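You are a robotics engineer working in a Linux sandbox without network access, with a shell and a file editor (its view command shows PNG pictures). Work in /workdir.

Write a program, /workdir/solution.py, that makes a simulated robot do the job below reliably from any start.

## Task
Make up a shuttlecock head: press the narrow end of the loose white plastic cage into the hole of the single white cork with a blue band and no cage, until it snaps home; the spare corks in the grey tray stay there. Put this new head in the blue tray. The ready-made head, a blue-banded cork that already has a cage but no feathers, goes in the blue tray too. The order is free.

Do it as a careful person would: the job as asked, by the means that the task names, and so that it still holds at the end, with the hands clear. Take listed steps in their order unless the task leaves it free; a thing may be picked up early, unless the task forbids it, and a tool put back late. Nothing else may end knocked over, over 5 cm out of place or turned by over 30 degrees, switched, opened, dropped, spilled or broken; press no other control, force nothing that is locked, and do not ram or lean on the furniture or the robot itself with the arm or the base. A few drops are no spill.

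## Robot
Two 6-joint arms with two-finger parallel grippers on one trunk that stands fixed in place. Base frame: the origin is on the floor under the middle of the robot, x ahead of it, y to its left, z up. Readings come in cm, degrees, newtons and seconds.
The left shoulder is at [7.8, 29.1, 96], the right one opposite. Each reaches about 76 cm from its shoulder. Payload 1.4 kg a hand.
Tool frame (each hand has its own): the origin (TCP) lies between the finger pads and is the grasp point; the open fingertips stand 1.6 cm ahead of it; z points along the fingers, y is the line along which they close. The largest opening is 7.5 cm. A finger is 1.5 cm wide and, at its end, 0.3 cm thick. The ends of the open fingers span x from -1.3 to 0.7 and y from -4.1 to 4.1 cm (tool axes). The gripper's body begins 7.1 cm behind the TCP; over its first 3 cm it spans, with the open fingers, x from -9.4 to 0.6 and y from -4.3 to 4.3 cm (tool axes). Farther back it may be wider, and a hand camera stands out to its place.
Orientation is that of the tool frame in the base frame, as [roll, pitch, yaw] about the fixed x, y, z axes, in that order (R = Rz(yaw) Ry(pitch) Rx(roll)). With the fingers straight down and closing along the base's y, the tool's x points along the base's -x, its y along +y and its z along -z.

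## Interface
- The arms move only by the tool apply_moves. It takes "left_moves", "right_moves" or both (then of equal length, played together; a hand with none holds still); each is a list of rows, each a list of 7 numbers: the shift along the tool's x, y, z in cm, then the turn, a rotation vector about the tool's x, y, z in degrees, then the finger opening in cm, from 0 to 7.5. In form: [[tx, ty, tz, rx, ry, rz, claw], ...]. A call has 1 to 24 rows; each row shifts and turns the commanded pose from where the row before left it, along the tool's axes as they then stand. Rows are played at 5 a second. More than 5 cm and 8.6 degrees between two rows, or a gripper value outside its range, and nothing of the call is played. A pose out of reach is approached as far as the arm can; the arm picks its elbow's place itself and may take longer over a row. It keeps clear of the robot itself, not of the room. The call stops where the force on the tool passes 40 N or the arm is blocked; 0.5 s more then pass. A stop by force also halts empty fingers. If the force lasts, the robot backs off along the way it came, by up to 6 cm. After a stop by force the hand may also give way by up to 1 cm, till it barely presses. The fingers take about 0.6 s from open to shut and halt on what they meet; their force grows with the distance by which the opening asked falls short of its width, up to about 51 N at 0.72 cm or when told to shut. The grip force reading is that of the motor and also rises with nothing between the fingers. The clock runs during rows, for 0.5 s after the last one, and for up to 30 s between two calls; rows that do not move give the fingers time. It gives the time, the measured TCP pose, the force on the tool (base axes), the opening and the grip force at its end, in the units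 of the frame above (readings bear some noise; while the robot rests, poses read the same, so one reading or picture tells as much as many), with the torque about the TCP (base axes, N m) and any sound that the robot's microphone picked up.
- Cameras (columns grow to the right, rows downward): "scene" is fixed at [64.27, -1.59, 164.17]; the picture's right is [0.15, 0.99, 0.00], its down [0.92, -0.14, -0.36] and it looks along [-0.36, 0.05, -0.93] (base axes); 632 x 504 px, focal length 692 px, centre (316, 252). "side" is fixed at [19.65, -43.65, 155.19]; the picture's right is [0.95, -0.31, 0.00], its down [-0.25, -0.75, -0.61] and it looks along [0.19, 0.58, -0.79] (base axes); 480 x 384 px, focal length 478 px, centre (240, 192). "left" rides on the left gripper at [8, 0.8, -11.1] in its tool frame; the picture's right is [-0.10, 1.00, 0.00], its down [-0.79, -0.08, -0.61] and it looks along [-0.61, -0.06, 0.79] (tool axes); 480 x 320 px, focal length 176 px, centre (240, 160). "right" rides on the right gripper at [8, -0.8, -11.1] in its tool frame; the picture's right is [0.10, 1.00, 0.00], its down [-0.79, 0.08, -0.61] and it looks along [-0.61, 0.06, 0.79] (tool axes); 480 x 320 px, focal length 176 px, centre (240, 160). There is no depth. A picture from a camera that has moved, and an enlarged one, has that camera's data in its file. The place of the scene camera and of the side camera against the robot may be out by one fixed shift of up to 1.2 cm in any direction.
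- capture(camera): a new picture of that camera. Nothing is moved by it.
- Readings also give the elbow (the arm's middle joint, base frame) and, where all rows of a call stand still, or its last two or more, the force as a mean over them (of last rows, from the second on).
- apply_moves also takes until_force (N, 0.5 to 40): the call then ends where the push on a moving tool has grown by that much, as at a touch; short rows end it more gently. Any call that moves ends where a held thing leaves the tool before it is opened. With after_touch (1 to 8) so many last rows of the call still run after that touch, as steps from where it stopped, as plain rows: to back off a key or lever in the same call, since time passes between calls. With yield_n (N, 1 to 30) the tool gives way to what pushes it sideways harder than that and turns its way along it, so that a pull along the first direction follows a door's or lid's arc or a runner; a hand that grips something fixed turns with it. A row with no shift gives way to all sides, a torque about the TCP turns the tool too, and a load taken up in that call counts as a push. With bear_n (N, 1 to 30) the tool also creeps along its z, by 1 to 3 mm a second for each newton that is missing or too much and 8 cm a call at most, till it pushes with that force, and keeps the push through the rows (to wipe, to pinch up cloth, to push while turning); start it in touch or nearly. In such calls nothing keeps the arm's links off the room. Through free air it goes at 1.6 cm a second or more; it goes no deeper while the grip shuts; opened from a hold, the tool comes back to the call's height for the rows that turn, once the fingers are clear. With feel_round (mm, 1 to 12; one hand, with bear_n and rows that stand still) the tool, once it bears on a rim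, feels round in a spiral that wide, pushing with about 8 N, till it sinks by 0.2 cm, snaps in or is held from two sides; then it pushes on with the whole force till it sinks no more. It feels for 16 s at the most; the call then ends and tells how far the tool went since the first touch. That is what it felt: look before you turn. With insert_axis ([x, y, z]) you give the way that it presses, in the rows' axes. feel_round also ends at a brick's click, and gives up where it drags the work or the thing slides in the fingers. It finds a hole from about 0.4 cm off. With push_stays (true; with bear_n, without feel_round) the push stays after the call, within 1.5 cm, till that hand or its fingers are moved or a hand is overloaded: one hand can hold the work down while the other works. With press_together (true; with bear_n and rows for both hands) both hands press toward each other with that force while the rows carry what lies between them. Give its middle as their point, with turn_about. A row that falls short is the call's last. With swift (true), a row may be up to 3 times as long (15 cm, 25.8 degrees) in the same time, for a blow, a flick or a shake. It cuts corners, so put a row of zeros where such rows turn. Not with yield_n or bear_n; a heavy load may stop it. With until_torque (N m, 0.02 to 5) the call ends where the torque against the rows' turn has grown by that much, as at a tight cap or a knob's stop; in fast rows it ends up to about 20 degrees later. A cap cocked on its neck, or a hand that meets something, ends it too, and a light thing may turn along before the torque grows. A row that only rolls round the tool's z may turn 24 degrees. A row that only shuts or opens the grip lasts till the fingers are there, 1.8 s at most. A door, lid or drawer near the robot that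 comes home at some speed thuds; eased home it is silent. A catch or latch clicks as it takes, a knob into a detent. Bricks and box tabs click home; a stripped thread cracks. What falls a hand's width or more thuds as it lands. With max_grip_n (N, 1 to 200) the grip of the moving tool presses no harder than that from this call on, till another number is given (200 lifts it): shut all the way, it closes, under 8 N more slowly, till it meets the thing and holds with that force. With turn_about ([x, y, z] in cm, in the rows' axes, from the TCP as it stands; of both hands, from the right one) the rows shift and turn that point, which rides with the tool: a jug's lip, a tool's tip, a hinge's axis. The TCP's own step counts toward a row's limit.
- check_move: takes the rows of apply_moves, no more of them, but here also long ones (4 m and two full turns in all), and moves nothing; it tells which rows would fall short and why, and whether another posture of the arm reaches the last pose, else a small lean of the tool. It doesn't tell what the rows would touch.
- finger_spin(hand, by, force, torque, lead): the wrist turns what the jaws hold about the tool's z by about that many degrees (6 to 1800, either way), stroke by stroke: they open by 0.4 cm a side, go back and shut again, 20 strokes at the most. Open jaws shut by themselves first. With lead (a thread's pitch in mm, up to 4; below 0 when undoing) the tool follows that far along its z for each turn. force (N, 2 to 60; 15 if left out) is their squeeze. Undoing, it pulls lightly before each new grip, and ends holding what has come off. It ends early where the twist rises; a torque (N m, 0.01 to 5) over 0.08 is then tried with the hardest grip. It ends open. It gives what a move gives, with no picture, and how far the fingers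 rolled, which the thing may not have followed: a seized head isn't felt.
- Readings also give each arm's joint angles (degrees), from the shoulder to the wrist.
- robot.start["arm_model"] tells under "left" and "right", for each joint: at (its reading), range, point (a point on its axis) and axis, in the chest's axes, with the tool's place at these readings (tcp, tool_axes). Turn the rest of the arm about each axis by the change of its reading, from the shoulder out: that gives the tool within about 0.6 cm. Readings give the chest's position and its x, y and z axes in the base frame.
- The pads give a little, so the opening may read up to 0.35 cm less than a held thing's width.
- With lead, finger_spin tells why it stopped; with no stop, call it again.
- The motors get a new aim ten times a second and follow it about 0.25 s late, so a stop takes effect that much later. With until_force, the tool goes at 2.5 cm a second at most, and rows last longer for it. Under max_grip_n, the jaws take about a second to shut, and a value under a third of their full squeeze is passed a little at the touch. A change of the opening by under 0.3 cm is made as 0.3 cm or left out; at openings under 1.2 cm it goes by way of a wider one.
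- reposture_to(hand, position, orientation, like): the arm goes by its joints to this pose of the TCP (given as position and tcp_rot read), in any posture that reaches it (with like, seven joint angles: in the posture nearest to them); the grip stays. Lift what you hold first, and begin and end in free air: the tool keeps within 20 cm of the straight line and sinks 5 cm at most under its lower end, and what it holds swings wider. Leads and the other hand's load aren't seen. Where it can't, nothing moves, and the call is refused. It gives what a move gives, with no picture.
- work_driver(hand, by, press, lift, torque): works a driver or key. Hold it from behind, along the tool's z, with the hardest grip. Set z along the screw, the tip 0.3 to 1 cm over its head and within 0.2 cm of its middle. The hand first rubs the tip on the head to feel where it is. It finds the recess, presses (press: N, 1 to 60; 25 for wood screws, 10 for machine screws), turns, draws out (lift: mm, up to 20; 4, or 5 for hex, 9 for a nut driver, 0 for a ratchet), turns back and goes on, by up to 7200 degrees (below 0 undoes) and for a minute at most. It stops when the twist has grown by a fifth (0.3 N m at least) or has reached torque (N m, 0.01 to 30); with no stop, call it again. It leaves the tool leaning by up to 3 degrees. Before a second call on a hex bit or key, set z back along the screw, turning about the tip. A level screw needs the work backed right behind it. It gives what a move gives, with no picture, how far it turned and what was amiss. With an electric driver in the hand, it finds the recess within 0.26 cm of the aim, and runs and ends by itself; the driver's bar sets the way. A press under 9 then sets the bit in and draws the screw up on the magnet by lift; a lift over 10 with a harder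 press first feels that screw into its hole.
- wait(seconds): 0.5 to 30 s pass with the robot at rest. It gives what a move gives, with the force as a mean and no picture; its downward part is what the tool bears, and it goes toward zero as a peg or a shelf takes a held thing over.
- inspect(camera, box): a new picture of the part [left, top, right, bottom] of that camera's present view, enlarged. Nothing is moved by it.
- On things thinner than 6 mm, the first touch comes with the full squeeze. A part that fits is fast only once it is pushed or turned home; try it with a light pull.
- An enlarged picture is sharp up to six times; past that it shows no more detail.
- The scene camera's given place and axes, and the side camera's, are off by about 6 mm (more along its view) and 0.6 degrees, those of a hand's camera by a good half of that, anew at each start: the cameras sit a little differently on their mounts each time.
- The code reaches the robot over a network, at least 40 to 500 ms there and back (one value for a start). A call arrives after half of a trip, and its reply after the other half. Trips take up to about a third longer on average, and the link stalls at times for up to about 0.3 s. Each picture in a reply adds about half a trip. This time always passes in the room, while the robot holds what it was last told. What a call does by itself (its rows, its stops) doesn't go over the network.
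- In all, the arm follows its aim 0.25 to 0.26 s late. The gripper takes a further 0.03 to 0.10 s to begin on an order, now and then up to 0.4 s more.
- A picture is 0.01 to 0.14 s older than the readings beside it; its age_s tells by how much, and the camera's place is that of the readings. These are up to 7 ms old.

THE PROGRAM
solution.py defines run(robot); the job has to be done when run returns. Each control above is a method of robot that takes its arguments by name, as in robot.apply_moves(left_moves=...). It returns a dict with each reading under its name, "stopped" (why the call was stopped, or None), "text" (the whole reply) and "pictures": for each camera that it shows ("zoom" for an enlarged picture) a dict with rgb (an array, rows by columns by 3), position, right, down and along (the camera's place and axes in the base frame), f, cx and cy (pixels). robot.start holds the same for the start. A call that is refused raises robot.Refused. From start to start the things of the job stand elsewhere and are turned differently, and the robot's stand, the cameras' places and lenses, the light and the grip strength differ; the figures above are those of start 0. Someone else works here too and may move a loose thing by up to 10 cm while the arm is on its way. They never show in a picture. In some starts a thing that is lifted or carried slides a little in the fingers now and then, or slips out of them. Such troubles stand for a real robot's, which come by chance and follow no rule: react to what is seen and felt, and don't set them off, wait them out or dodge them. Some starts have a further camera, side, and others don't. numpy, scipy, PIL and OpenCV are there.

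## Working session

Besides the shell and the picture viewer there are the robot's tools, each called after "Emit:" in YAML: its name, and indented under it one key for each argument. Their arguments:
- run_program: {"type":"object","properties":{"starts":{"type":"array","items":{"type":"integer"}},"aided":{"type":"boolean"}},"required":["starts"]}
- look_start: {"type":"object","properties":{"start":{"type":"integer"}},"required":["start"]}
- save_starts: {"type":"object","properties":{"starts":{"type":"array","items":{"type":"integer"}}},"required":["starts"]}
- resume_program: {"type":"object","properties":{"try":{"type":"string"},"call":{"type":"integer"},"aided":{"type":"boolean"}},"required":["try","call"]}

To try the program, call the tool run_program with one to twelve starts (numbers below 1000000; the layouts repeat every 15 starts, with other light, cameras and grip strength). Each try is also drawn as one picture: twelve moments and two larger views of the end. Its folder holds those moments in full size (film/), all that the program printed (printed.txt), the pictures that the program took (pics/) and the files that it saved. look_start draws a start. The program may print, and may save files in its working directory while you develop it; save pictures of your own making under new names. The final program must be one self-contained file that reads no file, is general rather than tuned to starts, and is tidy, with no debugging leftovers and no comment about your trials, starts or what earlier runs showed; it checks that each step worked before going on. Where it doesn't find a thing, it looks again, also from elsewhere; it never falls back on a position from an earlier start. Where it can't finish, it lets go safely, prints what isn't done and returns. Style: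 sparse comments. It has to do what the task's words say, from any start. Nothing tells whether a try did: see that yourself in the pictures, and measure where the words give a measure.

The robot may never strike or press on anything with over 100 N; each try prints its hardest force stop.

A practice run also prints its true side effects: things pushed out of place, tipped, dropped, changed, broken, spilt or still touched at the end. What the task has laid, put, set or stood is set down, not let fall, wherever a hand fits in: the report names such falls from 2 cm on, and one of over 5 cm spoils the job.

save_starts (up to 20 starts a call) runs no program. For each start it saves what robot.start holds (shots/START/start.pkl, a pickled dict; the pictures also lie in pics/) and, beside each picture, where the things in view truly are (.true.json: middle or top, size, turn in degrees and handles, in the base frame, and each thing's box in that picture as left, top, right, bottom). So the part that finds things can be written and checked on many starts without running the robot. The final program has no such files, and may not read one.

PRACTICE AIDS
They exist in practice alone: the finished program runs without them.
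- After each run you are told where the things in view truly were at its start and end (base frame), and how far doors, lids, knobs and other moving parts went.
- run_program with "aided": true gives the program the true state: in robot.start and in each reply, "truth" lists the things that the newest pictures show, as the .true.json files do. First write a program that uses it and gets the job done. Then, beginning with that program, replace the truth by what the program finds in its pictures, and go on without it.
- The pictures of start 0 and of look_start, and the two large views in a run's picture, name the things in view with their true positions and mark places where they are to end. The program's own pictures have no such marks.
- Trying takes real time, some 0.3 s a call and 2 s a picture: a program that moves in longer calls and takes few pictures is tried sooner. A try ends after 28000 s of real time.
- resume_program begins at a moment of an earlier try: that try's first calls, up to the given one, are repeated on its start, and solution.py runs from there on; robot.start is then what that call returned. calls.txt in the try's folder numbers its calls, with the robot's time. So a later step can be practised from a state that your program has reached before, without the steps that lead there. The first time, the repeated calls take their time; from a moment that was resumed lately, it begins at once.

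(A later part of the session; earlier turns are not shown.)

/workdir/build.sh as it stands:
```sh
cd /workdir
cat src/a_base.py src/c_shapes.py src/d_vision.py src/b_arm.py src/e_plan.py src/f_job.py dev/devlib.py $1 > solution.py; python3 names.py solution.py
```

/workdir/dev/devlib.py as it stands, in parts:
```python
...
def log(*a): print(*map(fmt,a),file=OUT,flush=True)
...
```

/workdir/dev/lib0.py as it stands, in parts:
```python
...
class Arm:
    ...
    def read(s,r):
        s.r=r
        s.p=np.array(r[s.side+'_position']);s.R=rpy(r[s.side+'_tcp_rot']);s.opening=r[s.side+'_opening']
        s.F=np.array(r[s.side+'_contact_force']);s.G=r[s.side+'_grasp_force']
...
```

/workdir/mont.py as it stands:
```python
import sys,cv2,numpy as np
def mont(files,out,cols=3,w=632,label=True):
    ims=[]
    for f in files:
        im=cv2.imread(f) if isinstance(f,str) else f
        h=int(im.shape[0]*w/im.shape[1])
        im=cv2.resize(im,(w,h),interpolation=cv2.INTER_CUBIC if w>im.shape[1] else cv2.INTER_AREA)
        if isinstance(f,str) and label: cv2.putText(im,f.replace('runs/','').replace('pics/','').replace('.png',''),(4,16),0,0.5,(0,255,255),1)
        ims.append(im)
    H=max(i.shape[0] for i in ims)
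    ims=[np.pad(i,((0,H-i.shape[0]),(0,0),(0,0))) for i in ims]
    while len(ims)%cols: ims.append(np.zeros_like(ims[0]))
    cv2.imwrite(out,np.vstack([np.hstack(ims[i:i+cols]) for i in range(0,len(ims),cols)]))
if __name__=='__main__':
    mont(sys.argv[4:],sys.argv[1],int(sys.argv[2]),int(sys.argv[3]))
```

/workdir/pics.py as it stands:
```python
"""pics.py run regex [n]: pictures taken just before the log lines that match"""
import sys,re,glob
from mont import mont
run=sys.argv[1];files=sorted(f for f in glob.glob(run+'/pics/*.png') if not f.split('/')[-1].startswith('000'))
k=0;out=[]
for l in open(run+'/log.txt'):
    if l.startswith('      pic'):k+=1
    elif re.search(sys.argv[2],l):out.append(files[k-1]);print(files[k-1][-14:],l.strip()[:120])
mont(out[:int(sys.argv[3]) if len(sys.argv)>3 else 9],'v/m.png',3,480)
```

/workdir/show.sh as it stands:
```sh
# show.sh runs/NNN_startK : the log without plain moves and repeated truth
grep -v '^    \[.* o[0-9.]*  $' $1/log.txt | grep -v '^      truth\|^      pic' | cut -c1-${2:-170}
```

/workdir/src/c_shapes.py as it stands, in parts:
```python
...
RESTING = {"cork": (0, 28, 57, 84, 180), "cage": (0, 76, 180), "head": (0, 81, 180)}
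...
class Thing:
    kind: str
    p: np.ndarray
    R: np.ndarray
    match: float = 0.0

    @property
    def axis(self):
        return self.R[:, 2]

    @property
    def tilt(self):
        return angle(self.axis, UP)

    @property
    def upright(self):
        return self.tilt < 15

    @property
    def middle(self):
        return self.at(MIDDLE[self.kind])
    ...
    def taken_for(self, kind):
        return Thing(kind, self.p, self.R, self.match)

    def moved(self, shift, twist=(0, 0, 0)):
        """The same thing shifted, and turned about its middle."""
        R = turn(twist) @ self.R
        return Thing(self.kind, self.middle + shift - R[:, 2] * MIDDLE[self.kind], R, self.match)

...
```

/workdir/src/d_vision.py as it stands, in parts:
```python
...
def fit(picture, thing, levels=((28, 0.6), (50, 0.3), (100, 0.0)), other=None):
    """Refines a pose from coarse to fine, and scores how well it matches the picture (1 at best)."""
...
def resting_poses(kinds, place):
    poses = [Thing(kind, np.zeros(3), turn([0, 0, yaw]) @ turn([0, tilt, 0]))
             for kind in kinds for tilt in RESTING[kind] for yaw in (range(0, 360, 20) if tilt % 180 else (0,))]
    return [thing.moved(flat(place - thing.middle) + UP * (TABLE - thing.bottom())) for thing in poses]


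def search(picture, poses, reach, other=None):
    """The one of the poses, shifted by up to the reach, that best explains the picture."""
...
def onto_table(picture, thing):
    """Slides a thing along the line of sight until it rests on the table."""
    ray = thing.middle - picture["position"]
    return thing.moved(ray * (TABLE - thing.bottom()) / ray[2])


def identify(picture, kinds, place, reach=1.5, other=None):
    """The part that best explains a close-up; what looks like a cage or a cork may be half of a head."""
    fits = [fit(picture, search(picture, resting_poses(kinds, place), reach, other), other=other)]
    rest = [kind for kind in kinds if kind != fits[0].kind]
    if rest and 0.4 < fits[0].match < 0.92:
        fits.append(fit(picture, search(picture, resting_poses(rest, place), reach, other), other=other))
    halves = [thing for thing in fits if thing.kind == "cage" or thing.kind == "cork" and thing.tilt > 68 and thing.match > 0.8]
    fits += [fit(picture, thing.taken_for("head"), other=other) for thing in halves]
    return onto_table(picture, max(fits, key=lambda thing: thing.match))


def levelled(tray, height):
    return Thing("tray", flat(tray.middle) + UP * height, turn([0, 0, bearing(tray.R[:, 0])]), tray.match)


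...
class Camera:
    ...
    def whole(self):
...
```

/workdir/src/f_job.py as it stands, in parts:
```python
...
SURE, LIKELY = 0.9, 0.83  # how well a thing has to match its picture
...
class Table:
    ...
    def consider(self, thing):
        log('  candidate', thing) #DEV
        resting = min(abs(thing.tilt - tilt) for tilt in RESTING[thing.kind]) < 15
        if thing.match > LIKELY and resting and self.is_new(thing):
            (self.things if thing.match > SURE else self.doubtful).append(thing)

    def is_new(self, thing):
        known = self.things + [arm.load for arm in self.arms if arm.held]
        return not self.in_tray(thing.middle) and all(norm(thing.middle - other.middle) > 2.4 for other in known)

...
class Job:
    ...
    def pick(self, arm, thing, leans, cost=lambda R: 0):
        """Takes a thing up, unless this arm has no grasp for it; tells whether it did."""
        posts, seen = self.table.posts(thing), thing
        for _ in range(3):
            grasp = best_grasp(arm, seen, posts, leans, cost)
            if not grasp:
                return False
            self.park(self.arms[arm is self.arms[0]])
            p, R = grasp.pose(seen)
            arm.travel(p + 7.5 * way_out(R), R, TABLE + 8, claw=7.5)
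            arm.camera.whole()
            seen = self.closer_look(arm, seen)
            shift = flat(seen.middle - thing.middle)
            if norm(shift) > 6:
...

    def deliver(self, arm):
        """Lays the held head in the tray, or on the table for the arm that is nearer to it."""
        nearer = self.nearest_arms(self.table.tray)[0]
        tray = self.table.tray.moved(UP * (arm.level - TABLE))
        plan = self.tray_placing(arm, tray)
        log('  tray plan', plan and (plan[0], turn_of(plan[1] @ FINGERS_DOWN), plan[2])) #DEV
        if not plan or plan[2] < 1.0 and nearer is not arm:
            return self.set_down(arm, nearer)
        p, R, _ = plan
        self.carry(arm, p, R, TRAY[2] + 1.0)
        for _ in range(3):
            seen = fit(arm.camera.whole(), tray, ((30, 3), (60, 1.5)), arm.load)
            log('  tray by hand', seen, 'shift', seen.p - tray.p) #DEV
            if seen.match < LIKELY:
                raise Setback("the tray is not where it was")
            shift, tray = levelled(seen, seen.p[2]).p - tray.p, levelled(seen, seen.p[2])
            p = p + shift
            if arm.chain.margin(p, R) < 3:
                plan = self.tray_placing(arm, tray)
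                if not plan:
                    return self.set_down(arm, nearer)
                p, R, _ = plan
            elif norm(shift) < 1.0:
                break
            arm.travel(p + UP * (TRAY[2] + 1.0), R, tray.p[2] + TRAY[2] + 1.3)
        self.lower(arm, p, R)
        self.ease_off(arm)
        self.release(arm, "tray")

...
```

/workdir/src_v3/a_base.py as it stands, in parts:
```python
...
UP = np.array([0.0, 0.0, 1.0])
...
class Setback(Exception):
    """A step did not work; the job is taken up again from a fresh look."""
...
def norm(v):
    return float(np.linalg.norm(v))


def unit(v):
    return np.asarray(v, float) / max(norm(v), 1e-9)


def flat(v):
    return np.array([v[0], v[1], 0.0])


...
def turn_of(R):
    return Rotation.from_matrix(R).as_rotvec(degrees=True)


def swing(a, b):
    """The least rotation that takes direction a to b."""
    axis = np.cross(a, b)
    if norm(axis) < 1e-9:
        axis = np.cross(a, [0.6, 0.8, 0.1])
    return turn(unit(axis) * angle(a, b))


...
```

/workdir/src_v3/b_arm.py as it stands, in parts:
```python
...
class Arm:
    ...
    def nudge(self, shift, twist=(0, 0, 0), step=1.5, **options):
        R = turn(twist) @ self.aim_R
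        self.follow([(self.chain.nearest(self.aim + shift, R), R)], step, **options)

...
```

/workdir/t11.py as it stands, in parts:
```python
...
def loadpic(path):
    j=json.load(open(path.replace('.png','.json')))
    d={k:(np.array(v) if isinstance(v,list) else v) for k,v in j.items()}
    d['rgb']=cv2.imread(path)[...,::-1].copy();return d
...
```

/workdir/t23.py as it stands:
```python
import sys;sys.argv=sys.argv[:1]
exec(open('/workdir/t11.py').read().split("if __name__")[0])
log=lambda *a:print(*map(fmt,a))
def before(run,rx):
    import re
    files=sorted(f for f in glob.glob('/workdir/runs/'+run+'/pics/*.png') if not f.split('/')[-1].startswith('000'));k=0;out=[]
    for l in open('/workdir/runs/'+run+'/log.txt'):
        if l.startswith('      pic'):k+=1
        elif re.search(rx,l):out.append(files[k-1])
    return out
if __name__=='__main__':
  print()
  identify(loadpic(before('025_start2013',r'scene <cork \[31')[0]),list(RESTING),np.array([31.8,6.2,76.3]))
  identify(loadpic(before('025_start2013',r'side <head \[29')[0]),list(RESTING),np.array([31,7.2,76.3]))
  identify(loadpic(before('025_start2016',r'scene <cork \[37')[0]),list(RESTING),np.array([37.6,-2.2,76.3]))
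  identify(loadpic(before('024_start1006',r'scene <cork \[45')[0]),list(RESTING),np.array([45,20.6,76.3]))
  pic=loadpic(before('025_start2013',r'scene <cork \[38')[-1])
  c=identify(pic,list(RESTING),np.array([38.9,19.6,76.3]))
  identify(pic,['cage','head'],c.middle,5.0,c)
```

Emit:
run_program:
  starts: [2023,2027,2033,2044,2054]
  aided: true

```text
start 2023: the program ran to its end; ended at 366 s after 326 calls; force stops 0; side effects: none; picture: runs/027_start2023/film.png
truly, at the start (base frame, cm): blue-banded cork middle [33.8, 1.3, 76.1], turned 96.0 degrees; heads tray middle [37.2, -11.3, 76.7], turned 9.0 degrees; head cork middle [57.3, 16.1, 76.3], turned 84.0 degrees; stalk frame middle [45.0, 20.0, 77.0], turned -90.0 degrees; stalk frame middle [57.6, 18.7, 76.6], turned 84.0 degrees; feather middle [46.6, 48.0, 76.1], turned -140.0 degrees; feather middle [47.6, 48.1, 76.2], turned -145.0 degrees; feather middle [45.9, 48.3, 75.2], turned -170.0 degrees; feather middle [46.2, 50.0, 75.2], turned -172.0 degrees; feather middle [44.0, 52.5, 76.1], turned -122.0 degrees; feather middle [50.0, 48.8, 75.9], turned 173.0 degrees; feather middle [47.7, 49.9, 76.0], turned 165.0 degrees; feather middle [45.3, 51.6, 75.3], turned -170.0 degrees; feather middle [46.9, 51.4, 76.8], turned 175.0 degrees; feather middle [47.3, 50.5, 76.2], turned 126.0 degrees; feather middle [50.2, 49.9, 75.7], turned -177.0 degrees
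truly, at the end (base frame, cm): blue-banded cork middle [42.8, -8.7, 76.7], turned 105.0 degrees; heads tray middle [37.2, -11.3, 76.7], turned 9.0 degrees; head cork middle [34.8, -15.2, 76.7], turned 84.0 degrees; feather middle [46.6, 48.0, 76.1], turned -140.0 degrees; feather middle [44.0, 52.5, 76.1], turned -122.0 degrees; feather middle [45.9, 48.3, 75.2], turned -170.0 degrees; feather middle [47.6, 48.1, 76.2], turned -145.0 degrees; feather middle [46.2, 50.0, 75.2], turned -172.0 degrees; feather middle [45.3, 51.6, 75.3], turned -170.0 degrees; feather middle [46.9, 51.4, 76.8], turned 175.0 degrees; feather middle [44.7, 52.7, 75.3], turned -168.0 degrees; feather middle [47.7, 49.9, 76.0], turned 165.0 degrees; feather middle [47.3, 50.5, 76.2], turned 126.0 degrees; feather middle [46.9, 53.2, 76.7], turned 157.0 degrees; feather middle [44.4, 54.6, 75.2], turned -174.0 degrees; feather middle [49.3, 51.5, 76.9], turned -175.0 degrees
Looking again, as dev drop.
Looking again, as dev drop.
Both heads lie in the blue tray.
END in tray 2 area 19.5625 snapped True t 363.6 cpu 64

start 2027: the program ran to its end; ended at 418 s after 364 calls; force stops 0; side effects: none; picture: runs/027_start2027/film.png
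truly, at the start (base frame, cm): blue-banded cork middle [35.1, 0.4, 76.1], turned 152.0 degrees; heads tray middle [39.4, -13.0, 76.7], turned -31.0 degrees; head cork middle [57.3, 16.1, 76.3], turned 84.0 degrees; stalk frame middle [45.0, 20.0, 77.0], turned -90.0 degrees; clear tape roll middle [57.7, -0.2, 75.7], turned -90.0 degrees; feather middle [61.9, -17.0, 75.2], turned -98.0 degrees; stalk frame middle [57.6, 18.7, 76.6], turned 84.0 degrees; feather middle [63.5, -16.7, 75.3], turned -85.0 degrees; feather middle [46.7, 48.0, 76.1], turned -140.0 degrees; bare cork middle [64.4, 4.5, 76.3], turned -90.0 degrees; feather middle [46.0, 48.3, 75.2], turned -170.0 degrees; feather middle [47.7, 48.1, 76.2], turned -145.0 degrees; feather middle [46.2, 50.0, 75.2], turned -172.0 degrees; feather middle [44.1, 52.5, 76.1], turned -122.0 degrees; feather middle [50.0, 48.8, 75.9], turned 173.0 degrees; feather middle [47.7, 49.9, 76.0], turned 165.0 degrees
truly, at the end (base frame, cm): blue-banded cork middle [43.8, -16.0, 76.7], turned -145.0 degrees; heads tray middle [39.4, -13.0, 76.7], turned -31.0 degrees; head cork middle [35.5, -13.1, 76.7], turned -19.0 degrees; feather middle [46.7, 48.0, 76.1], turned -140.0 degrees; feather middle [44.1, 52.5, 76.1], turned -122.0 degrees; feather middle [46.0, 48.3, 75.2], turned -170.0 degrees; feather middle [46.9, 51.4, 76.8], turned 175.0 degrees; feather middle [47.7, 49.9, 76.0], turned 165.0 degrees; feather middle [44.4, 54.6, 75.2], turned -174.0 degrees; feather middle [49.3, 51.5, 76.9], turned -175.0 degrees; feather middle [50.0, 48.8, 75.9], turned 173.0 degrees; feather middle [49.8, 51.2, 76.0], turned -170.0 degrees; feather middle [45.0, 57.5, 75.2], turned 167.0 degrees; feather middle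 [45.3, 59.1, 75.2], turned 178.0 degrees; feather middle [52.3, 50.3, 75.2], turned 14.0 degrees; stalk frame middle [42.0, -14.1, 77.1], turned -140.0 degrees
Looking again, as dev drop.
Looking again, as the cage is not where it was.
Looking again, as dev drop.
Both heads lie in the blue tray.
END in tray 2 area 32.1875 snapped True t 416.3 cpu 99

start 2033: the program ran to its end; ended at 509 s after 392 calls; force stops 0; side effects: none; picture: runs/027_start2033/film.png
truly, at the start (base frame, cm): blue-banded cork middle [30.8, 3.1, 76.1], turned 76.0 degrees; heads tray middle [45.2, -22.9, 76.7], turned 175.0 degrees; head cork middle [52.3, 16.1, 76.3], turned 84.0 degrees; stalk frame middle [40.0, 20.0, 77.0], turned -90.0 degrees; stalk frame middle [52.6, 18.7, 76.6], turned 84.0 degrees; clear tape roll middle [52.7, -0.2, 75.7], turned -90.0 degrees; feather middle [56.9, -17.0, 75.2], turned -98.0 degrees; feather middle [58.5, -16.7, 75.3], turned -85.0 degrees; black-banded cork middle [60.4, 10.1, 76.2], turned -31.0 degrees; cork band middle [61.1, 9.6, 76.4], turned -31.0 degrees; bare cork middle [59.4, 4.5, 76.3], turned -90.0 degrees; feather middle [41.7, 48.0, 76.1], turned -140.0 degrees; feather middle [42.7, 48.1, 76.2], turned -145.0 degrees; feather middle [41.0, 48.3, 75.2], turned -170.0 degrees; feather middle [41.2, 50.0, 75.2], turned -172.0 degrees; feather middle [45.0, 48.8, 75.9], turned 173.0 degrees
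truly, at the end (base frame, cm): blue-banded cork middle [44.9, -24.1, 76.7], turned -17.0 degrees; heads tray middle [44.4, -22.7, 76.7], turned 176.0 degrees; head cork middle [47.5, -25.0, 76.7], turned 88.0 degrees; feather middle [41.7, 48.0, 76.1], turned -140.0 degrees; feather middle [41.0, 48.3, 75.2], turned -170.0 degrees; feather middle [42.7, 48.1, 76.2], turned -145.0 degrees; feather middle [39.1, 52.5, 76.1], turned -122.0 degrees; feather middle [41.9, 51.4, 76.8], turned 175.0 degrees; feather middle [41.2, 50.0, 75.2], turned -172.0 degrees; feather middle [40.3, 51.6, 75.3], turned -170.0 degrees; feather middle [42.7, 49.9, 76.0], turned 165.0 degrees; feather middle [42.3, 50.5, 76.2], turned 126.0 degrees; feather middle [39.7, 52.7, 75.3], turned -168.0 degrees; feather middle [44.3, 51.5, 76.9], turned -175.0 degrees; feather middle [45.0, 48.8, 75.9], turned 173.0 degrees; feather middle [41.9, 53.2, 76.7], turned 157.0 degrees
Looking again, as dev drop.
Looking again, as dev drop.
Both heads lie in the blue tray.
END in tray 2 area 23.0 snapped True t 505.3 cpu 130

start 2044: the program ran to its end; ended at 377 s after 330 calls; force stops 0; side effects: none; picture: runs/027_start2044/film.png
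truly, at the start (base frame, cm): blue-banded cork middle [59.6, 11.1, 76.1], turned 108.0 degrees; heads tray middle [39.7, -19.8, 76.7], turned 117.0 degrees; head cork middle [57.3, 16.1, 76.3], turned 84.0 degrees; stalk frame middle [45.0, 20.0, 77.0], turned -90.0 degrees; stalk frame middle [57.6, 18.7, 76.6], turned 84.0 degrees; feather middle [46.6, 48.0, 76.1], turned -140.0 degrees; feather middle [47.6, 48.1, 76.2], turned -145.0 degrees; feather middle [45.9, 48.3, 75.2], turned -170.0 degrees; feather middle [46.2, 50.0, 75.2], turned -172.0 degrees; feather middle [44.0, 52.5, 76.1], turned -122.0 degrees; feather middle [50.0, 48.8, 75.9], turned 173.0 degrees; feather middle [47.7, 49.9, 76.0], turned 165.0 degrees; feather middle [45.3, 51.6, 75.3], turned -170.0 degrees; feather middle [46.9, 51.4, 76.8], turned 175.0 degrees; feather middle [47.3, 50.5, 76.2], turned 126.0 degrees; feather middle [44.7, 52.7, 75.3], turned -168.0 degrees
truly, at the end (base frame, cm): blue-banded cork middle [45.0, -22.9, 76.7], turned 65.0 degrees; heads tray middle [39.7, -19.7, 76.7], turned 117.0 degrees; head cork middle [36.3, -17.6, 76.7], turned 7.0 degrees; feather middle [46.6, 48.0, 76.1], turned -140.0 degrees; feather middle [44.0, 52.5, 76.1], turned -122.0 degrees; feather middle [45.9, 48.3, 75.2], turned -170.0 degrees; feather middle [47.6, 48.1, 76.2], turned -145.0 degrees; feather middle [47.7, 49.9, 76.0], turned 165.0 degrees; feather middle [47.3, 50.5, 76.2], turned 126.0 degrees; feather middle [44.4, 54.6, 75.2], turned -174.0 degrees; feather middle [49.3, 51.5, 76.9], turned -175.0 degrees; feather middle [50.0, 48.8, 75.9], turned 173.0 degrees; feather middle [50.2, 49.9, 75.7], turned -177.0 degrees; feather middle [49.5, 48.5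, 75.4], turned 108.0 degrees; feather middle [50.6, 51.6, 75.5], turned 163.0 degrees; feather middle [50.2, 49.7, 75.5], turned 69.0 degrees
Looking again, as dev drop.
Looking again, as dev drop.
Both heads lie in the blue tray.
END in tray 2 area 24.9375 snapped True t 376.4 cpu 62

start 2054: the program ran to its end; ended at 576 s after 440 calls; force stops 0; side effects: none; picture: runs/027_start2054/film.png
truly, at the start (base frame, cm): blue-banded cork middle [46.5, 2.0, 76.1], turned 6.0 degrees; heads tray middle [46.6, -26.1, 76.7], turned -49.0 degrees; head cork middle [57.3, 6.1, 76.3], turned 84.0 degrees; stalk frame middle [45.0, 10.0, 77.0], turned -90.0 degrees; stalk frame middle [57.6, 8.7, 76.6], turned 84.0 degrees; feather middle [46.7, 38.0, 76.1], turned -140.0 degrees; feather middle [47.7, 38.1, 76.2], turned -145.0 degrees; feather middle [46.0, 38.3, 75.2], turned -170.0 degrees; clear tape roll middle [57.7, -10.2, 75.7], turned -90.0 degrees; feather middle [46.2, 40.0, 75.2], turned -172.0 degrees; feather middle [44.1, 42.5, 76.1], turned -122.0 degrees; feather middle [50.0, 38.8, 75.9], turned 173.0 degrees; feather middle [47.7, 39.9, 76.0], turned 165.0 degrees; feather middle [45.3, 41.6, 75.3], turned -170.0 degrees; feather middle [46.9, 41.4, 76.8], turned 175.0 degrees; feather middle [47.3, 40.5, 76.2], turned 126.0 degrees
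truly, at the end (base frame, cm): blue-banded cork middle [45.3, -25.9, 76.7], turned 47.0 degrees; heads tray middle [46.1, -25.9, 76.7], turned -47.0 degrees; head cork middle [46.6, -29.2, 76.7], turned 41.0 degrees; feather middle [44.1, 42.5, 76.1], turned -122.0 degrees; feather middle [44.7, 42.7, 75.3], turned -168.0 degrees; feather middle [44.4, 44.6, 75.2], turned -174.0 degrees; feather middle [46.9, 41.4, 76.8], turned 175.0 degrees; feather middle [45.3, 41.6, 75.3], turned -170.0 degrees; feather middle [46.9, 43.2, 76.7], turned 157.0 degrees; feather middle [45.7, 45.0, 76.2], turned 153.0 degrees; feather middle [46.2, 40.0, 75.2], turned -172.0 degrees; feather middle [46.0, 38.3, 75.2], turned -170.0 degrees; feather middle [47.3, 40.5, 76.2], turned 126.0 degrees; feather middle [45.0, 47.5, 75.2], turned 167.0 degrees; feather middle [46.7, 38.0, 76.1], turned -140.0 degrees; feather middle [48.4, 44.3, 76.4], turned -154.0 degrees
Looking again, as dev drop.
Looking again, as dev drop.
Looking again, as the tray is not where it was.
Both heads lie in the blue tray.
END in tray 2 area 29.625 snapped True t 570.5 cpu 113
```

```bash
cd /workdir; bash show.sh runs/027_start2027 140 | grep -v 'candidate\|scan' | grep -B3 -A3 'SETBACK the' | sed 's/<tray.*//' ; echo; bash show.sh runs/027_start2054 140 | grep -v 'candidate\|scan' | grep -B3 -A5 'SETBACK the'; python3 - <<'EOF'
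import re,glob,numpy as np
for f in sorted(glob.glob('runs/02[1-7]_*/log.txt')):
    last=None
    for l in open(f):
        if 'picked' in l: last=None
        m=re.match(r'  held <(\w+) \[(.*?)\] t(\d+) y(-?\d+) m(-?[\d.]+)>',l)
        if m:
            p=np.array(m[2].split(),float)
            if last is not None and np.linalg.norm(p-last)>0.3: print(f[5:-8],m[1],last,p,m[5])
            last=p
        if 'leav' in l or 'slip' in l or 'left the' in l: print(f,l[:200])
EOF
python3 pics.py runs/027_start2054 'tray by hand' 6
```

```text
  held <cage [0.88 0.01 1.19] t142 y-180 m0.78> grip at [-0.14 -0.   -0.11] 13 spin 14.13 o 3.77
SURVEY <cork [33.49  1.27 76.58] t3 y-129 m0.98> <cage [42.45 18.92 76.8 ] t87 y-58 m0.97> 
  closer <cage [41.91 19.01 79.96] t157 y-78 m0.81>
SETBACK the cage is not where it was
SURVEY <cork [33.49  1.27 76.58] t3 y-134 m0.98> <cage [40.85 19.13 77.12] t0 y-62 m0.98> 
  closer <cage [42.21 18.21 77.2 ] t0 y102 m0.99>
  track <cage [42.18 18.23 77.18] t0 y113 m0.99> shift [-0.03  0.02 -0.02]

  held <head [-2.6   0.13  0.49] t99 y-3 m0.89> grip at [-0.18  0.02  0.12] 1 spin 6.45 o 3.85
  tray plan (array([ 41.92, -22.69,  77.96]), array([ -5.53,  13.36, -43.9 ]), np.float64(0.5466001960637897))
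  tray by hand <tray [ 46.01 -26.24  76.74] t13 y138 m0.00> shift [ 0.05 -0.29 -0.08]
SETBACK the tray is not where it was
  held <head [ 4.58 -0.38 -6.22] t97 y-5 m0.61> grip at [ 7.   -0.58 -6.51] 13 spin 6.80 o 3.84
SURVEY <tray [ 46.04 -25.52  77.  ] t0 y133 m0.96> area 16.44
  tray plan (array([ 41.89, -22.72,  77.96]), array([ -5.53,  13.36, -43.9 ]), np.float64(0.7706566913485853))
  tray by hand <tray [ 45.94 -26.2   76.36] t6 y136 m0.86> shift [-0.08 -0.45 -0.51]
  touched True above nominal 0.55
021_start1 head [ 0.09 -0.02  1.57] [ 0.32 -0.02  2.44] 0.96
021_start5 head [1.96 0.18 0.81] [ 2.36  0.24 -0.91] 0.49
021_start5 head [ 0.22 -0.02  1.81] [ 0.51 -0.02  2.66] 0.97
021_start6 cork [-0.72  0.07  1.  ] [-1.59  0.15  2.44] 0.00
021_start6 cork [-0.87 -0.14  2.65] [-0.32 -0.01  1.33] 0.78
021_start6 cork [-0.37 -0.05  0.71] [-0.65 -0.07  1.23] 0.96
021_start6 head [ 0.19 -0.03  1.74] [ 0.25 -0.04  2.62] 0.96
022_start4 head [ 0.22 -0.02  1.79] [ 0.38 -0.03  2.66] 0.97
022_start6 cork [-0.19  0.02  0.45] [-0.57  0.07  1.08] 0.97
022_start6 cork [-0.03  0.03  0.65] [-0.36  0.05  1.22] 0.97
022_start6 head [ 0.41 -0.04  1.82] [ 0.49 -0.04  2.71] 0.97
022_start7 head [ 0.01 -0.02  1.65] [ 0.06 -0.03  2.48] 0.95
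022_start9 head [ 0.03 -0.01  1.58] [ 0.25 -0.02  2.46] 0.97
023_start11 cage [ 0.17 -0.04  1.85] [0.85 0.01 1.04] 0.78
023_start11 cage [0.85 0.01 1.04] [ 0.37 -0.04  1.62] 0.87
024_start1005 head [-2.57  0.2   0.02] [ 0.   -0.04 -3.3 ] 0.76
024_start1009 cork [-0.35 -0.06  1.1 ] [-0.17 -0.03  0.72] 0.97
024_start1009 head [ 0.32 -0.02  1.83] [ 0.46 -0.03  2.71] 0.97
024_start1011 head [ 0.12 -0.03  1.52] [ 0.3  -0.03  2.4 ] 0.95
024_start1019 head [ 0.29 -0.04  1.86] [ 0.56 -0.04  2.69] 0.95
025_start2007 cage [0.98 0.06 1.25] [ 2.44  0.28 -2.38] 0.49
025_start2007 cage [ 2.44  0.28 -2.38] [1.44 0.08 0.42] 0.55
025_start2013 cork [-0.33 -0.01  0.78] [-0.17 -0.04  0.49] 0.97
025_start2016 cork [-0.19  0.02  0.51] [-0.73 -0.05  1.58] 0.91
025_start2016 cork [-0.73 -0.05  1.58] [-0.77 -0.06  1.23] 0.83
025_start2016 cork [-0.77 -0.06  1.23] [-1.52 -0.32  2.62] 0.90
025_start2016 head [-0.38  0.01  2.33] [ 1.87  0.6  -5.16] 0.48
026_start2021 cork [-0.5   0.01  0.8 ] [-0.14  0.03  0.17] 0.96
026_start2021 cork [-0.14  0.03  0.17] [-0.32 -0.02  0.5 ] 0.96
027_start2033 cork [ 0.05 -0.05  0.73] [ 0.29 -0.03  0.23] 0.38
027_start2054 head [-2.6   0.13  0.49] [ 4.58 -0.38 -6.22] 0.61
/088_right.png tray by hand <tray [ 46.36 -26.14  75.82] t8 y130 m0.95> shift [-0.51 -0.52 -1.36]
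/090_right.png tray by hand <tray [ 46.49 -26.    75.76] t7 y130 m0.94> shift [-0.12  0.09 -0.06]
/448_right.png tray by hand <tray [ 46.01 -26.24  76.74] t13 y138 m0.00> shift [ 0.05 -0.29 -0.08]
/460_right.png tray by hand <tray [ 45.94 -26.2   76.36] t6 y136 m0.86> shift [-0.08 -0.45 -0.51]
```

View /workdir/v/m.png

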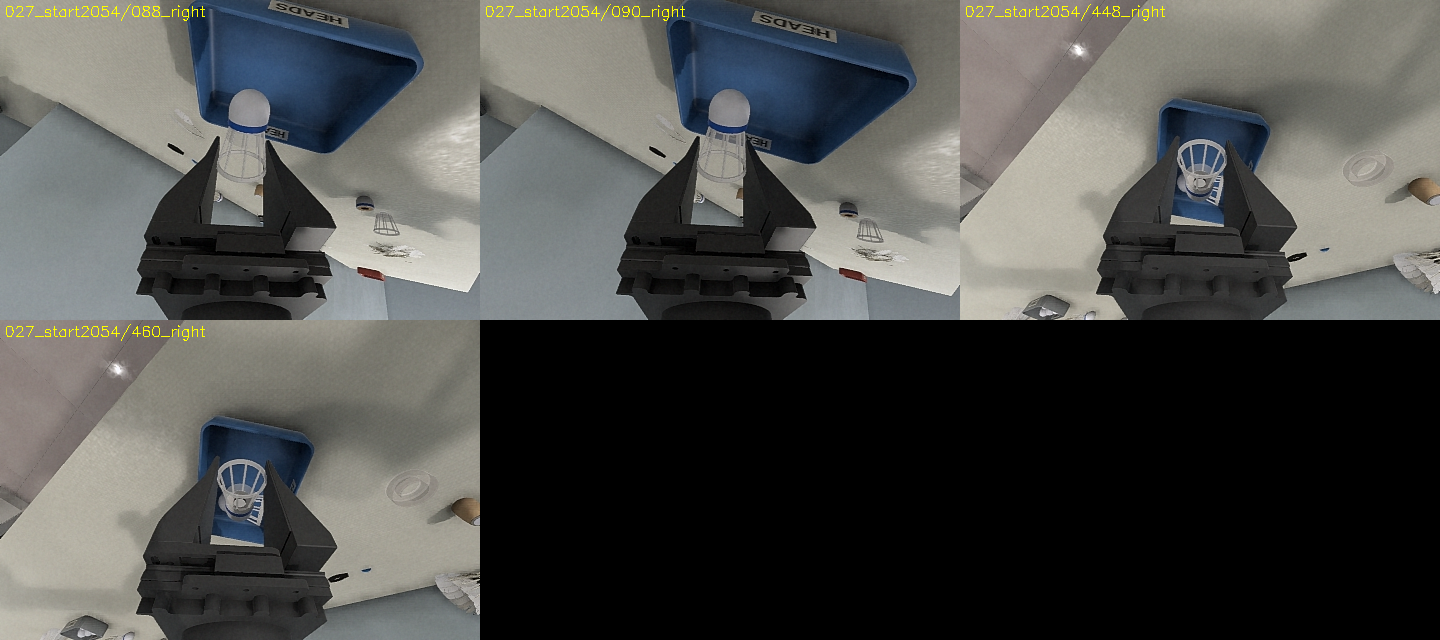

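```bash
cd /workdir && python3 - <<'EOF'
p='src/d_vision.py';s=open(p).read()
old=s[s.index('def identify('):s.index('def levelled(')]
new='''def mirrored(picture, thing):
    """The pose that leans toward the camera as much as this one leans away, and looks much the same."""
    ray = unit(thing.middle - picture["position"])
    return thing.moved(0, turn_of(swing(thing.axis, thing.axis - 2 * ray * (ray @ thing.axis))))


def identify(picture, kinds, place, reach=1.5, other=None):
    """The part that best explains a close-up; what looks like a cage or a cork may be half of a head."""
    fits = [fit(picture, search(picture, resting_poses(kinds, place), reach, other), other=other)]
    rest = [kind for kind in kinds if kind != fits[0].kind]
    if rest and 0.4 < fits[0].match < 0.92:
        fits.append(fit(picture, search(picture, resting_poses(rest, place), reach, other), other=other))
    for thing in [thing for thing in fits if thing.match > 0.7]:
        if thing.kind == "cage":
            fits.append(fit(picture, mirrored(picture, thing), other=other))
        if thing.kind == "cage" or thing.kind == "cork" and thing.tilt > 68:
            fits.append(fit(picture, thing.taken_for("head"), other=other))
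    log('    fits', *fits) #DEV
    return onto_table(picture, max(fits, key=lambda thing: thing.match - 0.003 * thing.unrest))


'''
s=s.replace(old,new)
open(p,'w').write(s)
p='src/c_shapes.py';s=open(p).read()
s=s.replace('''    @property
    def middle(self):''','''    @property
    def unrest(self):
        """How far the tilt is from any in which the thing can rest."""
        return min(abs(self.tilt - tilt) for tilt in RESTING[self.kind])

    @property
    def middle(self):''')
open(p,'w').write(s)
p='src/f_job.py';s=open(p).read()
s=s.replace('''        resting = min(abs(thing.tilt - tilt) for tilt in RESTING[thing.kind]) < 15
        if thing.match > LIKELY and resting and self.is_new(thing):''','''        if thing.match > LIKELY and thing.unrest < 15 and self.is_new(thing):''')
old=s[s.index("        for _ in range(3):\n            seen = fit(arm.camera.whole(), tray"):s.index("            shift, tray = levelled(seen")]
new='''        for _ in range(3):
            seen = self.look_at_tray(arm, tray)
'''
s=s.replace(old,new)
s=s.replace('''            elif norm(shift) < 1.0:
                break''','''            elif norm(shift) < 1.0 and norm(flat(p - arm.p)) < 2.5:
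                break''')
s=s.replace('''    def deliver(self, arm):''','''    def look_at_tray(self, arm, tray):
        """Finds the tray with the hand's camera, if need be from farther on, where the fingers hide less of it."""
        for onward in (0, 5):
            if onward:
                arm.nudge(UP - onward * unit(flat(arm.R[:, 0])))
            seen = fit(arm.camera.whole(), tray, ((30, 3), (60, 1.5)), arm.load)
            log('  tray by hand', seen, 'shift', seen.p - tray.p) #DEV
            if seen.match > SURE or onward and seen.match > LIKELY:
                return seen
        raise Setback("the tray is not where it was")

    def deliver(self, arm):''')
open(p,'w').write(s)
EOF
bash build.sh; grep -n 'candidate <cage.*t87 y-58' -B2 runs/027_start2027/log.txt | cut -c1-100; cat > t24.py <<'EOF'
exec(open('/workdir/t23.py').read().split("if __name__=='__main__':\n  print()")[0])
f=before('027_start2027',r'candidate <cage.*t87 y-58')[0];pic=loadpic(f);print(f,pic['position'])
log(identify(pic,list(RESTING),np.array([42.4,18.9,76.3])))
for run,rx,pl in (('026_start2013',r'candidate <cage \[50.*t7',(50.5,9.2)),('026_start2007',r'candidate <cage \[44.*t76 y18',(44.7,12.3))):
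    log(identify(loadpic(before(run,rx)[0]),list(RESTING),np.array([*pl,76.3])))
EOF
python3 t24.py; grep -h 'tray by hand' runs/02[3-7]*/log.txt | sed 's/.* m\([0-9.]*\)>.*/\1/' | sort | uniq -c | tr '\n' ' '
```

```text
undefined: []
268-  candidate <cork [63.52  6.69 76.43] t60 y144 m0.33>
269-      pic
270:  candidate <cage [42.45 18.92 76.8 ] t87 y-58 m0.97>
/workdir/runs/027_start2027/pics/212_zoom.png [ 24.86  47.08 107.65]
    fits <cage [42.35 19.3  76.94] t1 y-72 m0.99> <cage [42.34 19.32 76.97] t87 y-58 m0.97> <head [42.37 19.26 76.  ] t1 y-73 m0.23>
<cage [42.24 19.46 77.13] t1 y-72 m0.99>
    fits <cage [50.53  9.2  76.94] t76 y19 m0.96> <cage [50.51  9.21 76.82] t102 y22 m0.96> <head [49.69  8.97 76.26] t76 y19 m0.18>
<cage [50.51  9.24 76.53] t76 y19 m0.96>
    fits <cage [44.76 12.42 76.48] t76 y18 m0.94> <cage [44.76 12.4  76.5 ] t99 y30 m0.94> <head [43.81 12.5  75.51] t76 y18 m0.21>
<cage [44.77 12.39 76.53] t76 y18 m0.94>
      1 0.00       1 0.86       1 0.92       5 0.93       6 0.94      30 0.95      54 0.96      11 0.97 
```

```bash
cd /workdir && sed -i "/log('    fits'/d" src/d_vision.py && bash build.sh && rm -rf src_v4 && cp -r src src_v4 && grep -l -i "slid\|slip" runs/*/printed.txt runs/*/calls.txt 2>/dev/null | head; ls runs/011_start13; head -c 600 runs/011_start13/calls.txt
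```

```text
undefined: []
runs/023_start11/printed.txt
calls.txt
data.pkl
film
film.png
pics
printed.txt
solution.py
1 2.9 s apply_moves
2 5.8 s apply_moves
3 6.0 s capture
4 6.3 s inspect
5 8.0 s apply_moves
6 8.2 s capture
7 8.5 s inspect
8 9.9 s apply_moves
9 10.8 s apply_moves
10 11.7 s apply_moves
11 12.7 s apply_moves
12 13.6 s apply_moves
13 15.9 s apply_moves
14 16.1 s capture
15 16.4 s inspect
16 18.4 s apply_moves
17 18.6 s capture
18 18.9 s inspect
19 19.5 s capture
20 23.3 s apply_moves
21 23.5 s capture
22 23.8 s inspect
23 25.0 s apply_moves
24 25.2 s capture
25 25.5 s inspect
26 26.6 s apply_moves
27 26.8 s capture
28 27.1 s inspect
29 28.1 s apply_moves
30 28.3 s capture
31 28.6 s inspect
32 
```

Emit:
run_program:
  starts: [13,30017,41234,52345,63456,74567]

```text
start 13: the program ran to its end; ended at 238 s after 175 calls; force stops 0; side effects: none; picture: runs/028_start13/film.png
truly, at the start (base frame, cm): blue-banded cork middle [33.8, 1.3, 76.1], turned 96.0 degrees; heads tray middle [37.2, -11.3, 76.7], turned 9.0 degrees; head cork middle [57.3, 16.1, 76.3], turned 84.0 degrees; stalk frame middle [45.0, 20.0, 77.0], turned -90.0 degrees; stalk frame middle [57.6, 18.7, 76.6], turned 84.0 degrees; feather middle [46.6, 48.0, 76.1], turned -140.0 degrees; feather middle [47.6, 48.1, 76.2], turned -145.0 degrees; feather middle [45.9, 48.3, 75.2], turned -170.0 degrees; feather middle [46.2, 50.0, 75.2], turned -172.0 degrees; feather middle [50.0, 48.8, 75.9], turned 173.0 degrees; feather middle [44.0, 52.5, 76.1], turned -122.0 degrees; feather middle [47.7, 49.9, 76.0], turned 165.0 degrees; clear tape roll middle [57.7, -0.1, 75.7], turned -90.0 degrees; feather middle [45.3, 51.6, 75.3], turned -170.0 degrees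; feather middle [46.9, 51.4, 76.8], turned 175.0 degrees; feather middle [47.3, 50.5, 76.2], turned 126.0 degrees
truly, at the end (base frame, cm): blue-banded cork middle [42.3, -6.3, 76.7], turned 150.0 degrees; heads tray middle [37.2, -11.2, 76.7], turned 10.0 degrees; head cork middle [34.5, -13.6, 76.7], turned 31.0 degrees; feather middle [46.6, 48.0, 76.1], turned -140.0 degrees; feather middle [44.0, 52.5, 76.1], turned -122.0 degrees; feather middle [45.9, 48.3, 75.2], turned -170.0 degrees; feather middle [47.6, 48.1, 76.2], turned -145.0 degrees; feather middle [46.2, 50.0, 75.2], turned -172.0 degrees; feather middle [45.3, 51.6, 75.3], turned -170.0 degrees; feather middle [46.9, 51.4, 76.8], turned 175.0 degrees; feather middle [44.7, 52.7, 75.3], turned -168.0 degrees; feather middle [47.7, 49.9, 76.0], turned 165.0 degrees; feather middle [47.3, 50.5, 76.2], turned 126.0 degrees; feather middle [46.9, 53.2, 76.7], turned 157.0 degrees; feather middle [44.4, 54.6, 75.2], turned -174.0 degrees; feather middle [49.3, 51.5, 76.9], turned -175.0 degrees
Both heads lie in the blue tray.
END in tray 2 area 29.5 snapped True t 234.6 cpu 48

start 30017: the program ran to its end; ended at 325 s after 280 calls; force stops 0; side effects: none; picture: runs/028_start30017/film.png
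truly, at the start (base frame, cm): blue-banded cork middle [35.1, 0.4, 76.1], turned 153.0 degrees; heads tray middle [39.4, -13.0, 76.7], turned -31.0 degrees; head cork middle [57.3, 16.1, 76.3], turned 84.0 degrees; stalk frame middle [45.0, 20.0, 77.0], turned -90.0 degrees; stalk frame middle [57.6, 18.7, 76.6], turned 84.0 degrees; feather middle [46.6, 48.0, 76.1], turned -140.0 degrees; feather middle [47.6, 48.1, 76.2], turned -145.0 degrees; feather middle [45.9, 48.3, 75.2], turned -170.0 degrees; feather middle [46.2, 50.0, 75.2], turned -172.0 degrees; feather middle [50.0, 48.8, 75.9], turned 173.0 degrees; feather middle [44.0, 52.5, 76.1], turned -122.0 degrees; feather middle [47.7, 49.9, 76.0], turned 165.0 degrees; clear tape roll middle [57.7, -0.1, 75.7], turned -90.0 degrees; feather middle [45.3, 51.6, 75.3], turned -170.0 degrees; feather middle [46.9, 51.4, 76.8], turned 175.0 degrees; feather middle [47.3, 50.5, 76.2], turned 126.0 degrees
truly, at the end (base frame, cm): blue-banded cork middle [41.9, -15.4, 76.7], turned 180.0 degrees; heads tray middle [39.3, -12.9, 76.7], turned -31.0 degrees; head cork middle [34.7, -12.4, 76.7], turned 37.0 degrees; feather middle [46.6, 48.0, 76.1], turned -140.0 degrees; feather middle [44.0, 52.5, 76.1], turned -122.0 degrees; feather middle [45.9, 48.3, 75.2], turned -170.0 degrees; feather middle [47.6, 48.1, 76.2], turned -145.0 degrees; feather middle [46.2, 50.0, 75.2], turned -172.0 degrees; feather middle [46.9, 51.4, 76.8], turned 175.0 degrees; feather middle [44.7, 52.7, 75.3], turned -168.0 degrees; feather middle [44.4, 54.6, 75.2], turned -174.0 degrees; feather middle [49.3, 51.5, 76.9], turned -175.0 degrees; feather middle [50.0, 48.8, 75.9], turned 173.0 degrees; feather middle [45.6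, 55.0, 76.2], turned 153.0 degrees; feather middle [49.8, 51.2, 76.0], turned -170.0 degrees; feather middle [50.6, 52.4, 76.6], turned 172.0 degrees
Both heads lie in the blue tray.
END in tray 2 area 31.6875 snapped True t 319.8 cpu 51

start 41234: the program ran to its end; ended at 317 s after 276 calls; force stops 0; side effects: none; picture: runs/028_start41234/film.png
truly, at the start (base frame, cm): blue-banded cork middle [46.5, 2.0, 76.1], turned 6.0 degrees; heads tray middle [46.6, -26.1, 76.7], turned -49.0 degrees; head cork middle [57.3, 6.1, 76.3], turned 84.0 degrees; stalk frame middle [45.0, 10.0, 77.0], turned -90.0 degrees; stalk frame middle [57.6, 8.7, 76.6], turned 84.0 degrees; feather middle [46.7, 38.0, 76.1], turned -140.0 degrees; feather middle [47.7, 38.1, 76.2], turned -145.0 degrees; feather middle [46.0, 38.3, 75.2], turned -170.0 degrees; feather middle [46.2, 40.0, 75.2], turned -172.0 degrees; feather middle [44.1, 42.5, 76.1], turned -122.0 degrees; feather middle [50.0, 38.8, 75.9], turned 173.0 degrees; feather middle [47.7, 39.9, 76.0], turned 165.0 degrees; feather middle [46.9, 41.4, 76.8], turned 175.0 degrees; feather middle [47.3, 40.5, 76.2], turned 126.0 degrees; feather middle [44.7, 42.7, 75.3], turned -168.0 degrees; feather middle [49.3, 41.5, 76.9], turned -175.0 degrees
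truly, at the end (base frame, cm): blue-banded cork middle [43.8, -25.5, 76.7], turned 46.0 degrees; heads tray middle [45.7, -25.8, 76.7], turned -49.0 degrees; head cork middle [45.9, -28.9, 76.7], turned 44.0 degrees; feather middle [44.1, 42.5, 76.1], turned -122.0 degrees; feather middle [44.7, 42.7, 75.3], turned -168.0 degrees; feather middle [44.4, 44.6, 75.2], turned -174.0 degrees; feather middle [46.9, 41.4, 76.8], turned 175.0 degrees; feather middle [45.3, 41.6, 75.3], turned -170.0 degrees; feather middle [45.7, 45.0, 76.2], turned 153.0 degrees; feather middle [46.9, 43.2, 76.7], turned 157.0 degrees; feather middle [46.2, 40.0, 75.2], turned -172.0 degrees; feather middle [46.0, 38.3, 75.2], turned -170.0 degrees; feather middle [47.3, 40.5, 76.2], turned 126.0 degrees; feather middle [45.0, 47.5, 75.2], turned 167.0 degrees; feather middle [46.7, 38.0, 76.1], turned -140.0 degrees; feather middle [48.4, 44.3, 76.4], turned -154.0 degrees
Both heads lie in the blue tray.
END in tray 2 area 24.75 snapped True t 312.1 cpu 63

start 52345: the program ran to its end; ended at 167 s after 125 calls; force stops 0; side effects: none; picture: runs/028_start52345/film.png
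truly, at the start (base frame, cm): blue-banded cork middle [46.5, 14.4, 76.1], turned 74.0 degrees; heads tray middle [37.9, -13.5, 76.7], turned 116.0 degrees; head cork middle [57.3, 16.1, 76.3], turned 84.0 degrees; stalk frame middle [45.0, 20.0, 77.0], turned -90.0 degrees; clear tape roll middle [57.7, -0.1, 75.7], turned -90.0 degrees; stalk frame middle [57.6, 18.7, 76.6], turned 84.0 degrees; feather middle [61.9, -17.0, 75.2], turned -98.0 degrees; feather middle [63.5, -16.7, 75.3], turned -85.0 degrees; feather middle [46.6, 48.0, 76.1], turned -140.0 degrees; bare cork middle [64.4, 4.6, 76.3], turned -90.0 degrees; feather middle [47.6, 48.1, 76.2], turned -145.0 degrees; feather middle [45.9, 48.3, 75.2], turned -170.0 degrees; black-banded cork middle [65.4, 10.1, 76.2], turned -31.0 degrees; cork band middle [66.1, 9.6, 76.4], turned -31.0 degrees; feather middle [46.2, 50.0, 75.2], turned -172.0 degrees; feather middle [44.0, 52.5, 76.1], turned -122.0 degrees
truly, at the end (base frame, cm): blue-banded cork middle [37.3, -12.5, 76.7], turned 128.0 degrees; heads tray middle [37.9, -13.5, 76.7], turned 116.0 degrees; head cork middle [38.8, -18.1, 76.7], turned 47.0 degrees; feather middle [46.6, 48.0, 76.1], turned -140.0 degrees; feather middle [44.0, 52.5, 76.1], turned -122.0 degrees; feather middle [45.9, 48.3, 75.2], turned -170.0 degrees; feather middle [47.6, 48.1, 76.2], turned -145.0 degrees; feather middle [46.2, 50.0, 75.2], turned -172.0 degrees; feather middle [45.3, 51.6, 75.3], turned -170.0 degrees; feather middle [46.9, 51.4, 76.8], turned 175.0 degrees; feather middle [47.3, 50.5, 76.2], turned 126.0 degrees; feather middle [47.7, 49.9, 76.0], turned 165.0 degrees; feather middle [49.3, 51.5, 76.9], turned -175.0 degrees; feather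 middle [50.0, 48.8, 75.9], turned 173.0 degrees; feather middle [49.8, 51.2, 76.0], turned -170.0 degrees; feather middle [50.2, 49.9, 75.7], turned -177.0 degrees
Both heads lie in the blue tray.
END in tray 2 area 25.0 snapped True t 166.1 cpu 24

start 63456: the program ran to its end; ended at 380 s after 275 calls; force stops 0; side effects: none; picture: runs/028_start63456/film.png
truly, at the start (base frame, cm): blue-banded cork middle [44.3, -3.7, 76.1], turned 71.0 degrees; heads tray middle [53.6, -27.3, 76.7], turned -7.0 degrees; head cork middle [62.3, 11.1, 76.3], turned 84.0 degrees; stalk frame middle [50.0, 15.0, 77.0], turned -90.0 degrees; stalk frame middle [62.6, 13.7, 76.6], turned 84.0 degrees; clear tape roll middle [62.7, -5.2, 75.7], turned -90.0 degrees; feather middle [51.7, 43.0, 76.1], turned -140.0 degrees; feather middle [51.0, 43.3, 75.2], turned -170.0 degrees; feather middle [52.7, 43.1, 76.2], turned -145.0 degrees; feather middle [51.2, 45.0, 75.2], turned -172.0 degrees; feather middle [49.1, 47.5, 76.1], turned -122.0 degrees; feather middle [66.9, -22.0, 75.2], turned -98.0 degrees; feather middle [50.3, 46.6, 75.3], turned -170.0 degrees; feather middle [52.7, 44.9, 76.0], turned 165.0 degrees; feather middle [55.0, 43.8, 75.9], turned 173.0 degrees; feather middle [51.9, 46.4, 76.8], turned 175.0 degrees
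truly, at the end (base frame, cm): blue-banded cork middle [53.9, -30.5, 76.7], turned 98.0 degrees; heads tray middle [54.3, -28.3, 76.7], turned -9.0 degrees; head cork middle [51.1, -27.4, 76.7], turned -44.0 degrees; feather middle [49.1, 47.5, 76.1], turned -122.0 degrees; feather middle [49.7, 47.7, 75.3], turned -168.0 degrees; feather middle [50.3, 46.6, 75.3], turned -170.0 degrees; feather middle [51.0, 43.3, 75.2], turned -170.0 degrees; feather middle [51.7, 43.0, 76.1], turned -140.0 degrees; feather middle [49.4, 49.6, 75.2], turned -174.0 degrees; feather middle [51.9, 46.4, 76.8], turned 175.0 degrees; feather middle [51.2, 45.0, 75.2], turned -172.0 degrees; feather middle [51.9, 48.2, 76.7], turned 157.0 degrees; feather middle [52.7, 43.1, 76.2], turned -145.0 degrees; feather middle [50.7, 50.0, 76.2], turned 153.0 degrees; feather middle [52.3, 45.5, 76.2], turned 126.0 degrees; feather middle [52.7, 44.9, 76.0], turned 165.0 degrees
Both heads lie in the blue tray.
END in tray 2 area 33.375 snapped True t 378.3 cpu 64

start 74567: the program ran to its end; ended at 361 s after 363 calls; force stops 0; side effects: none; picture: runs/028_start74567/film.png
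truly, at the start (base frame, cm): blue-banded cork middle [35.1, 0.4, 76.1], turned 152.0 degrees; heads tray middle [39.4, -13.0, 76.7], turned -31.0 degrees; head cork middle [57.3, 16.1, 76.3], turned 84.0 degrees; stalk frame middle [45.0, 20.0, 77.0], turned -90.0 degrees; clear tape roll middle [57.7, -0.2, 75.7], turned -90.0 degrees; stalk frame middle [57.6, 18.7, 76.6], turned 84.0 degrees; feather middle [46.7, 48.0, 76.1], turned -140.0 degrees; feather middle [61.9, -17.0, 75.2], turned -98.0 degrees; feather middle [47.7, 48.1, 76.2], turned -145.0 degrees; feather middle [46.0, 48.3, 75.2], turned -170.0 degrees; feather middle [63.5, -16.7, 75.3], turned -85.0 degrees; feather middle [46.2, 50.0, 75.2], turned -172.0 degrees; feather middle [44.1, 52.5, 76.1], turned -122.0 degrees; feather middle [50.0, 48.8, 75.9], turned 173.0 degrees; feather middle [47.7, 49.9, 76.0], turned 165.0 degrees; feather middle [46.9, 51.4, 76.8], turned 175.0 degrees
truly, at the end (base frame, cm): blue-banded cork middle [36.8, -11.4, 76.7], turned 142.0 degrees; heads tray middle [39.4, -13.0, 76.7], turned -31.0 degrees; head cork middle [43.6, -15.2, 76.7], turned 144.0 degrees; feather middle [46.7, 48.0, 76.1], turned -140.0 degrees; feather middle [44.1, 52.5, 76.1], turned -122.0 degrees; feather middle [46.0, 48.3, 75.2], turned -170.0 degrees; feather middle [47.7, 48.1, 76.2], turned -145.0 degrees; feather middle [46.2, 50.0, 75.2], turned -172.0 degrees; feather middle [45.3, 51.6, 75.3], turned -170.0 degrees; feather middle [46.9, 51.4, 76.8], turned 175.0 degrees; feather middle [44.7, 52.7, 75.3], turned -168.0 degrees; feather middle [47.7, 49.9, 76.0], turned 165.0 degrees; feather middle [47.3, 50.5, 76.2], turned 126.0 degrees; feather middle [46.9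, 53.2, 76.7], turned 157.0 degrees; feather middle [44.4, 54.6, 75.2], turned -174.0 degrees; feather middle [49.3, 51.5, 76.9], turned -175.0 degrees
Looking again, as the cage does not go into the cork.
Both heads lie in the blue tray.
END in tray 2 area 24.6875 snapped True t 359.5 cpu 76
```

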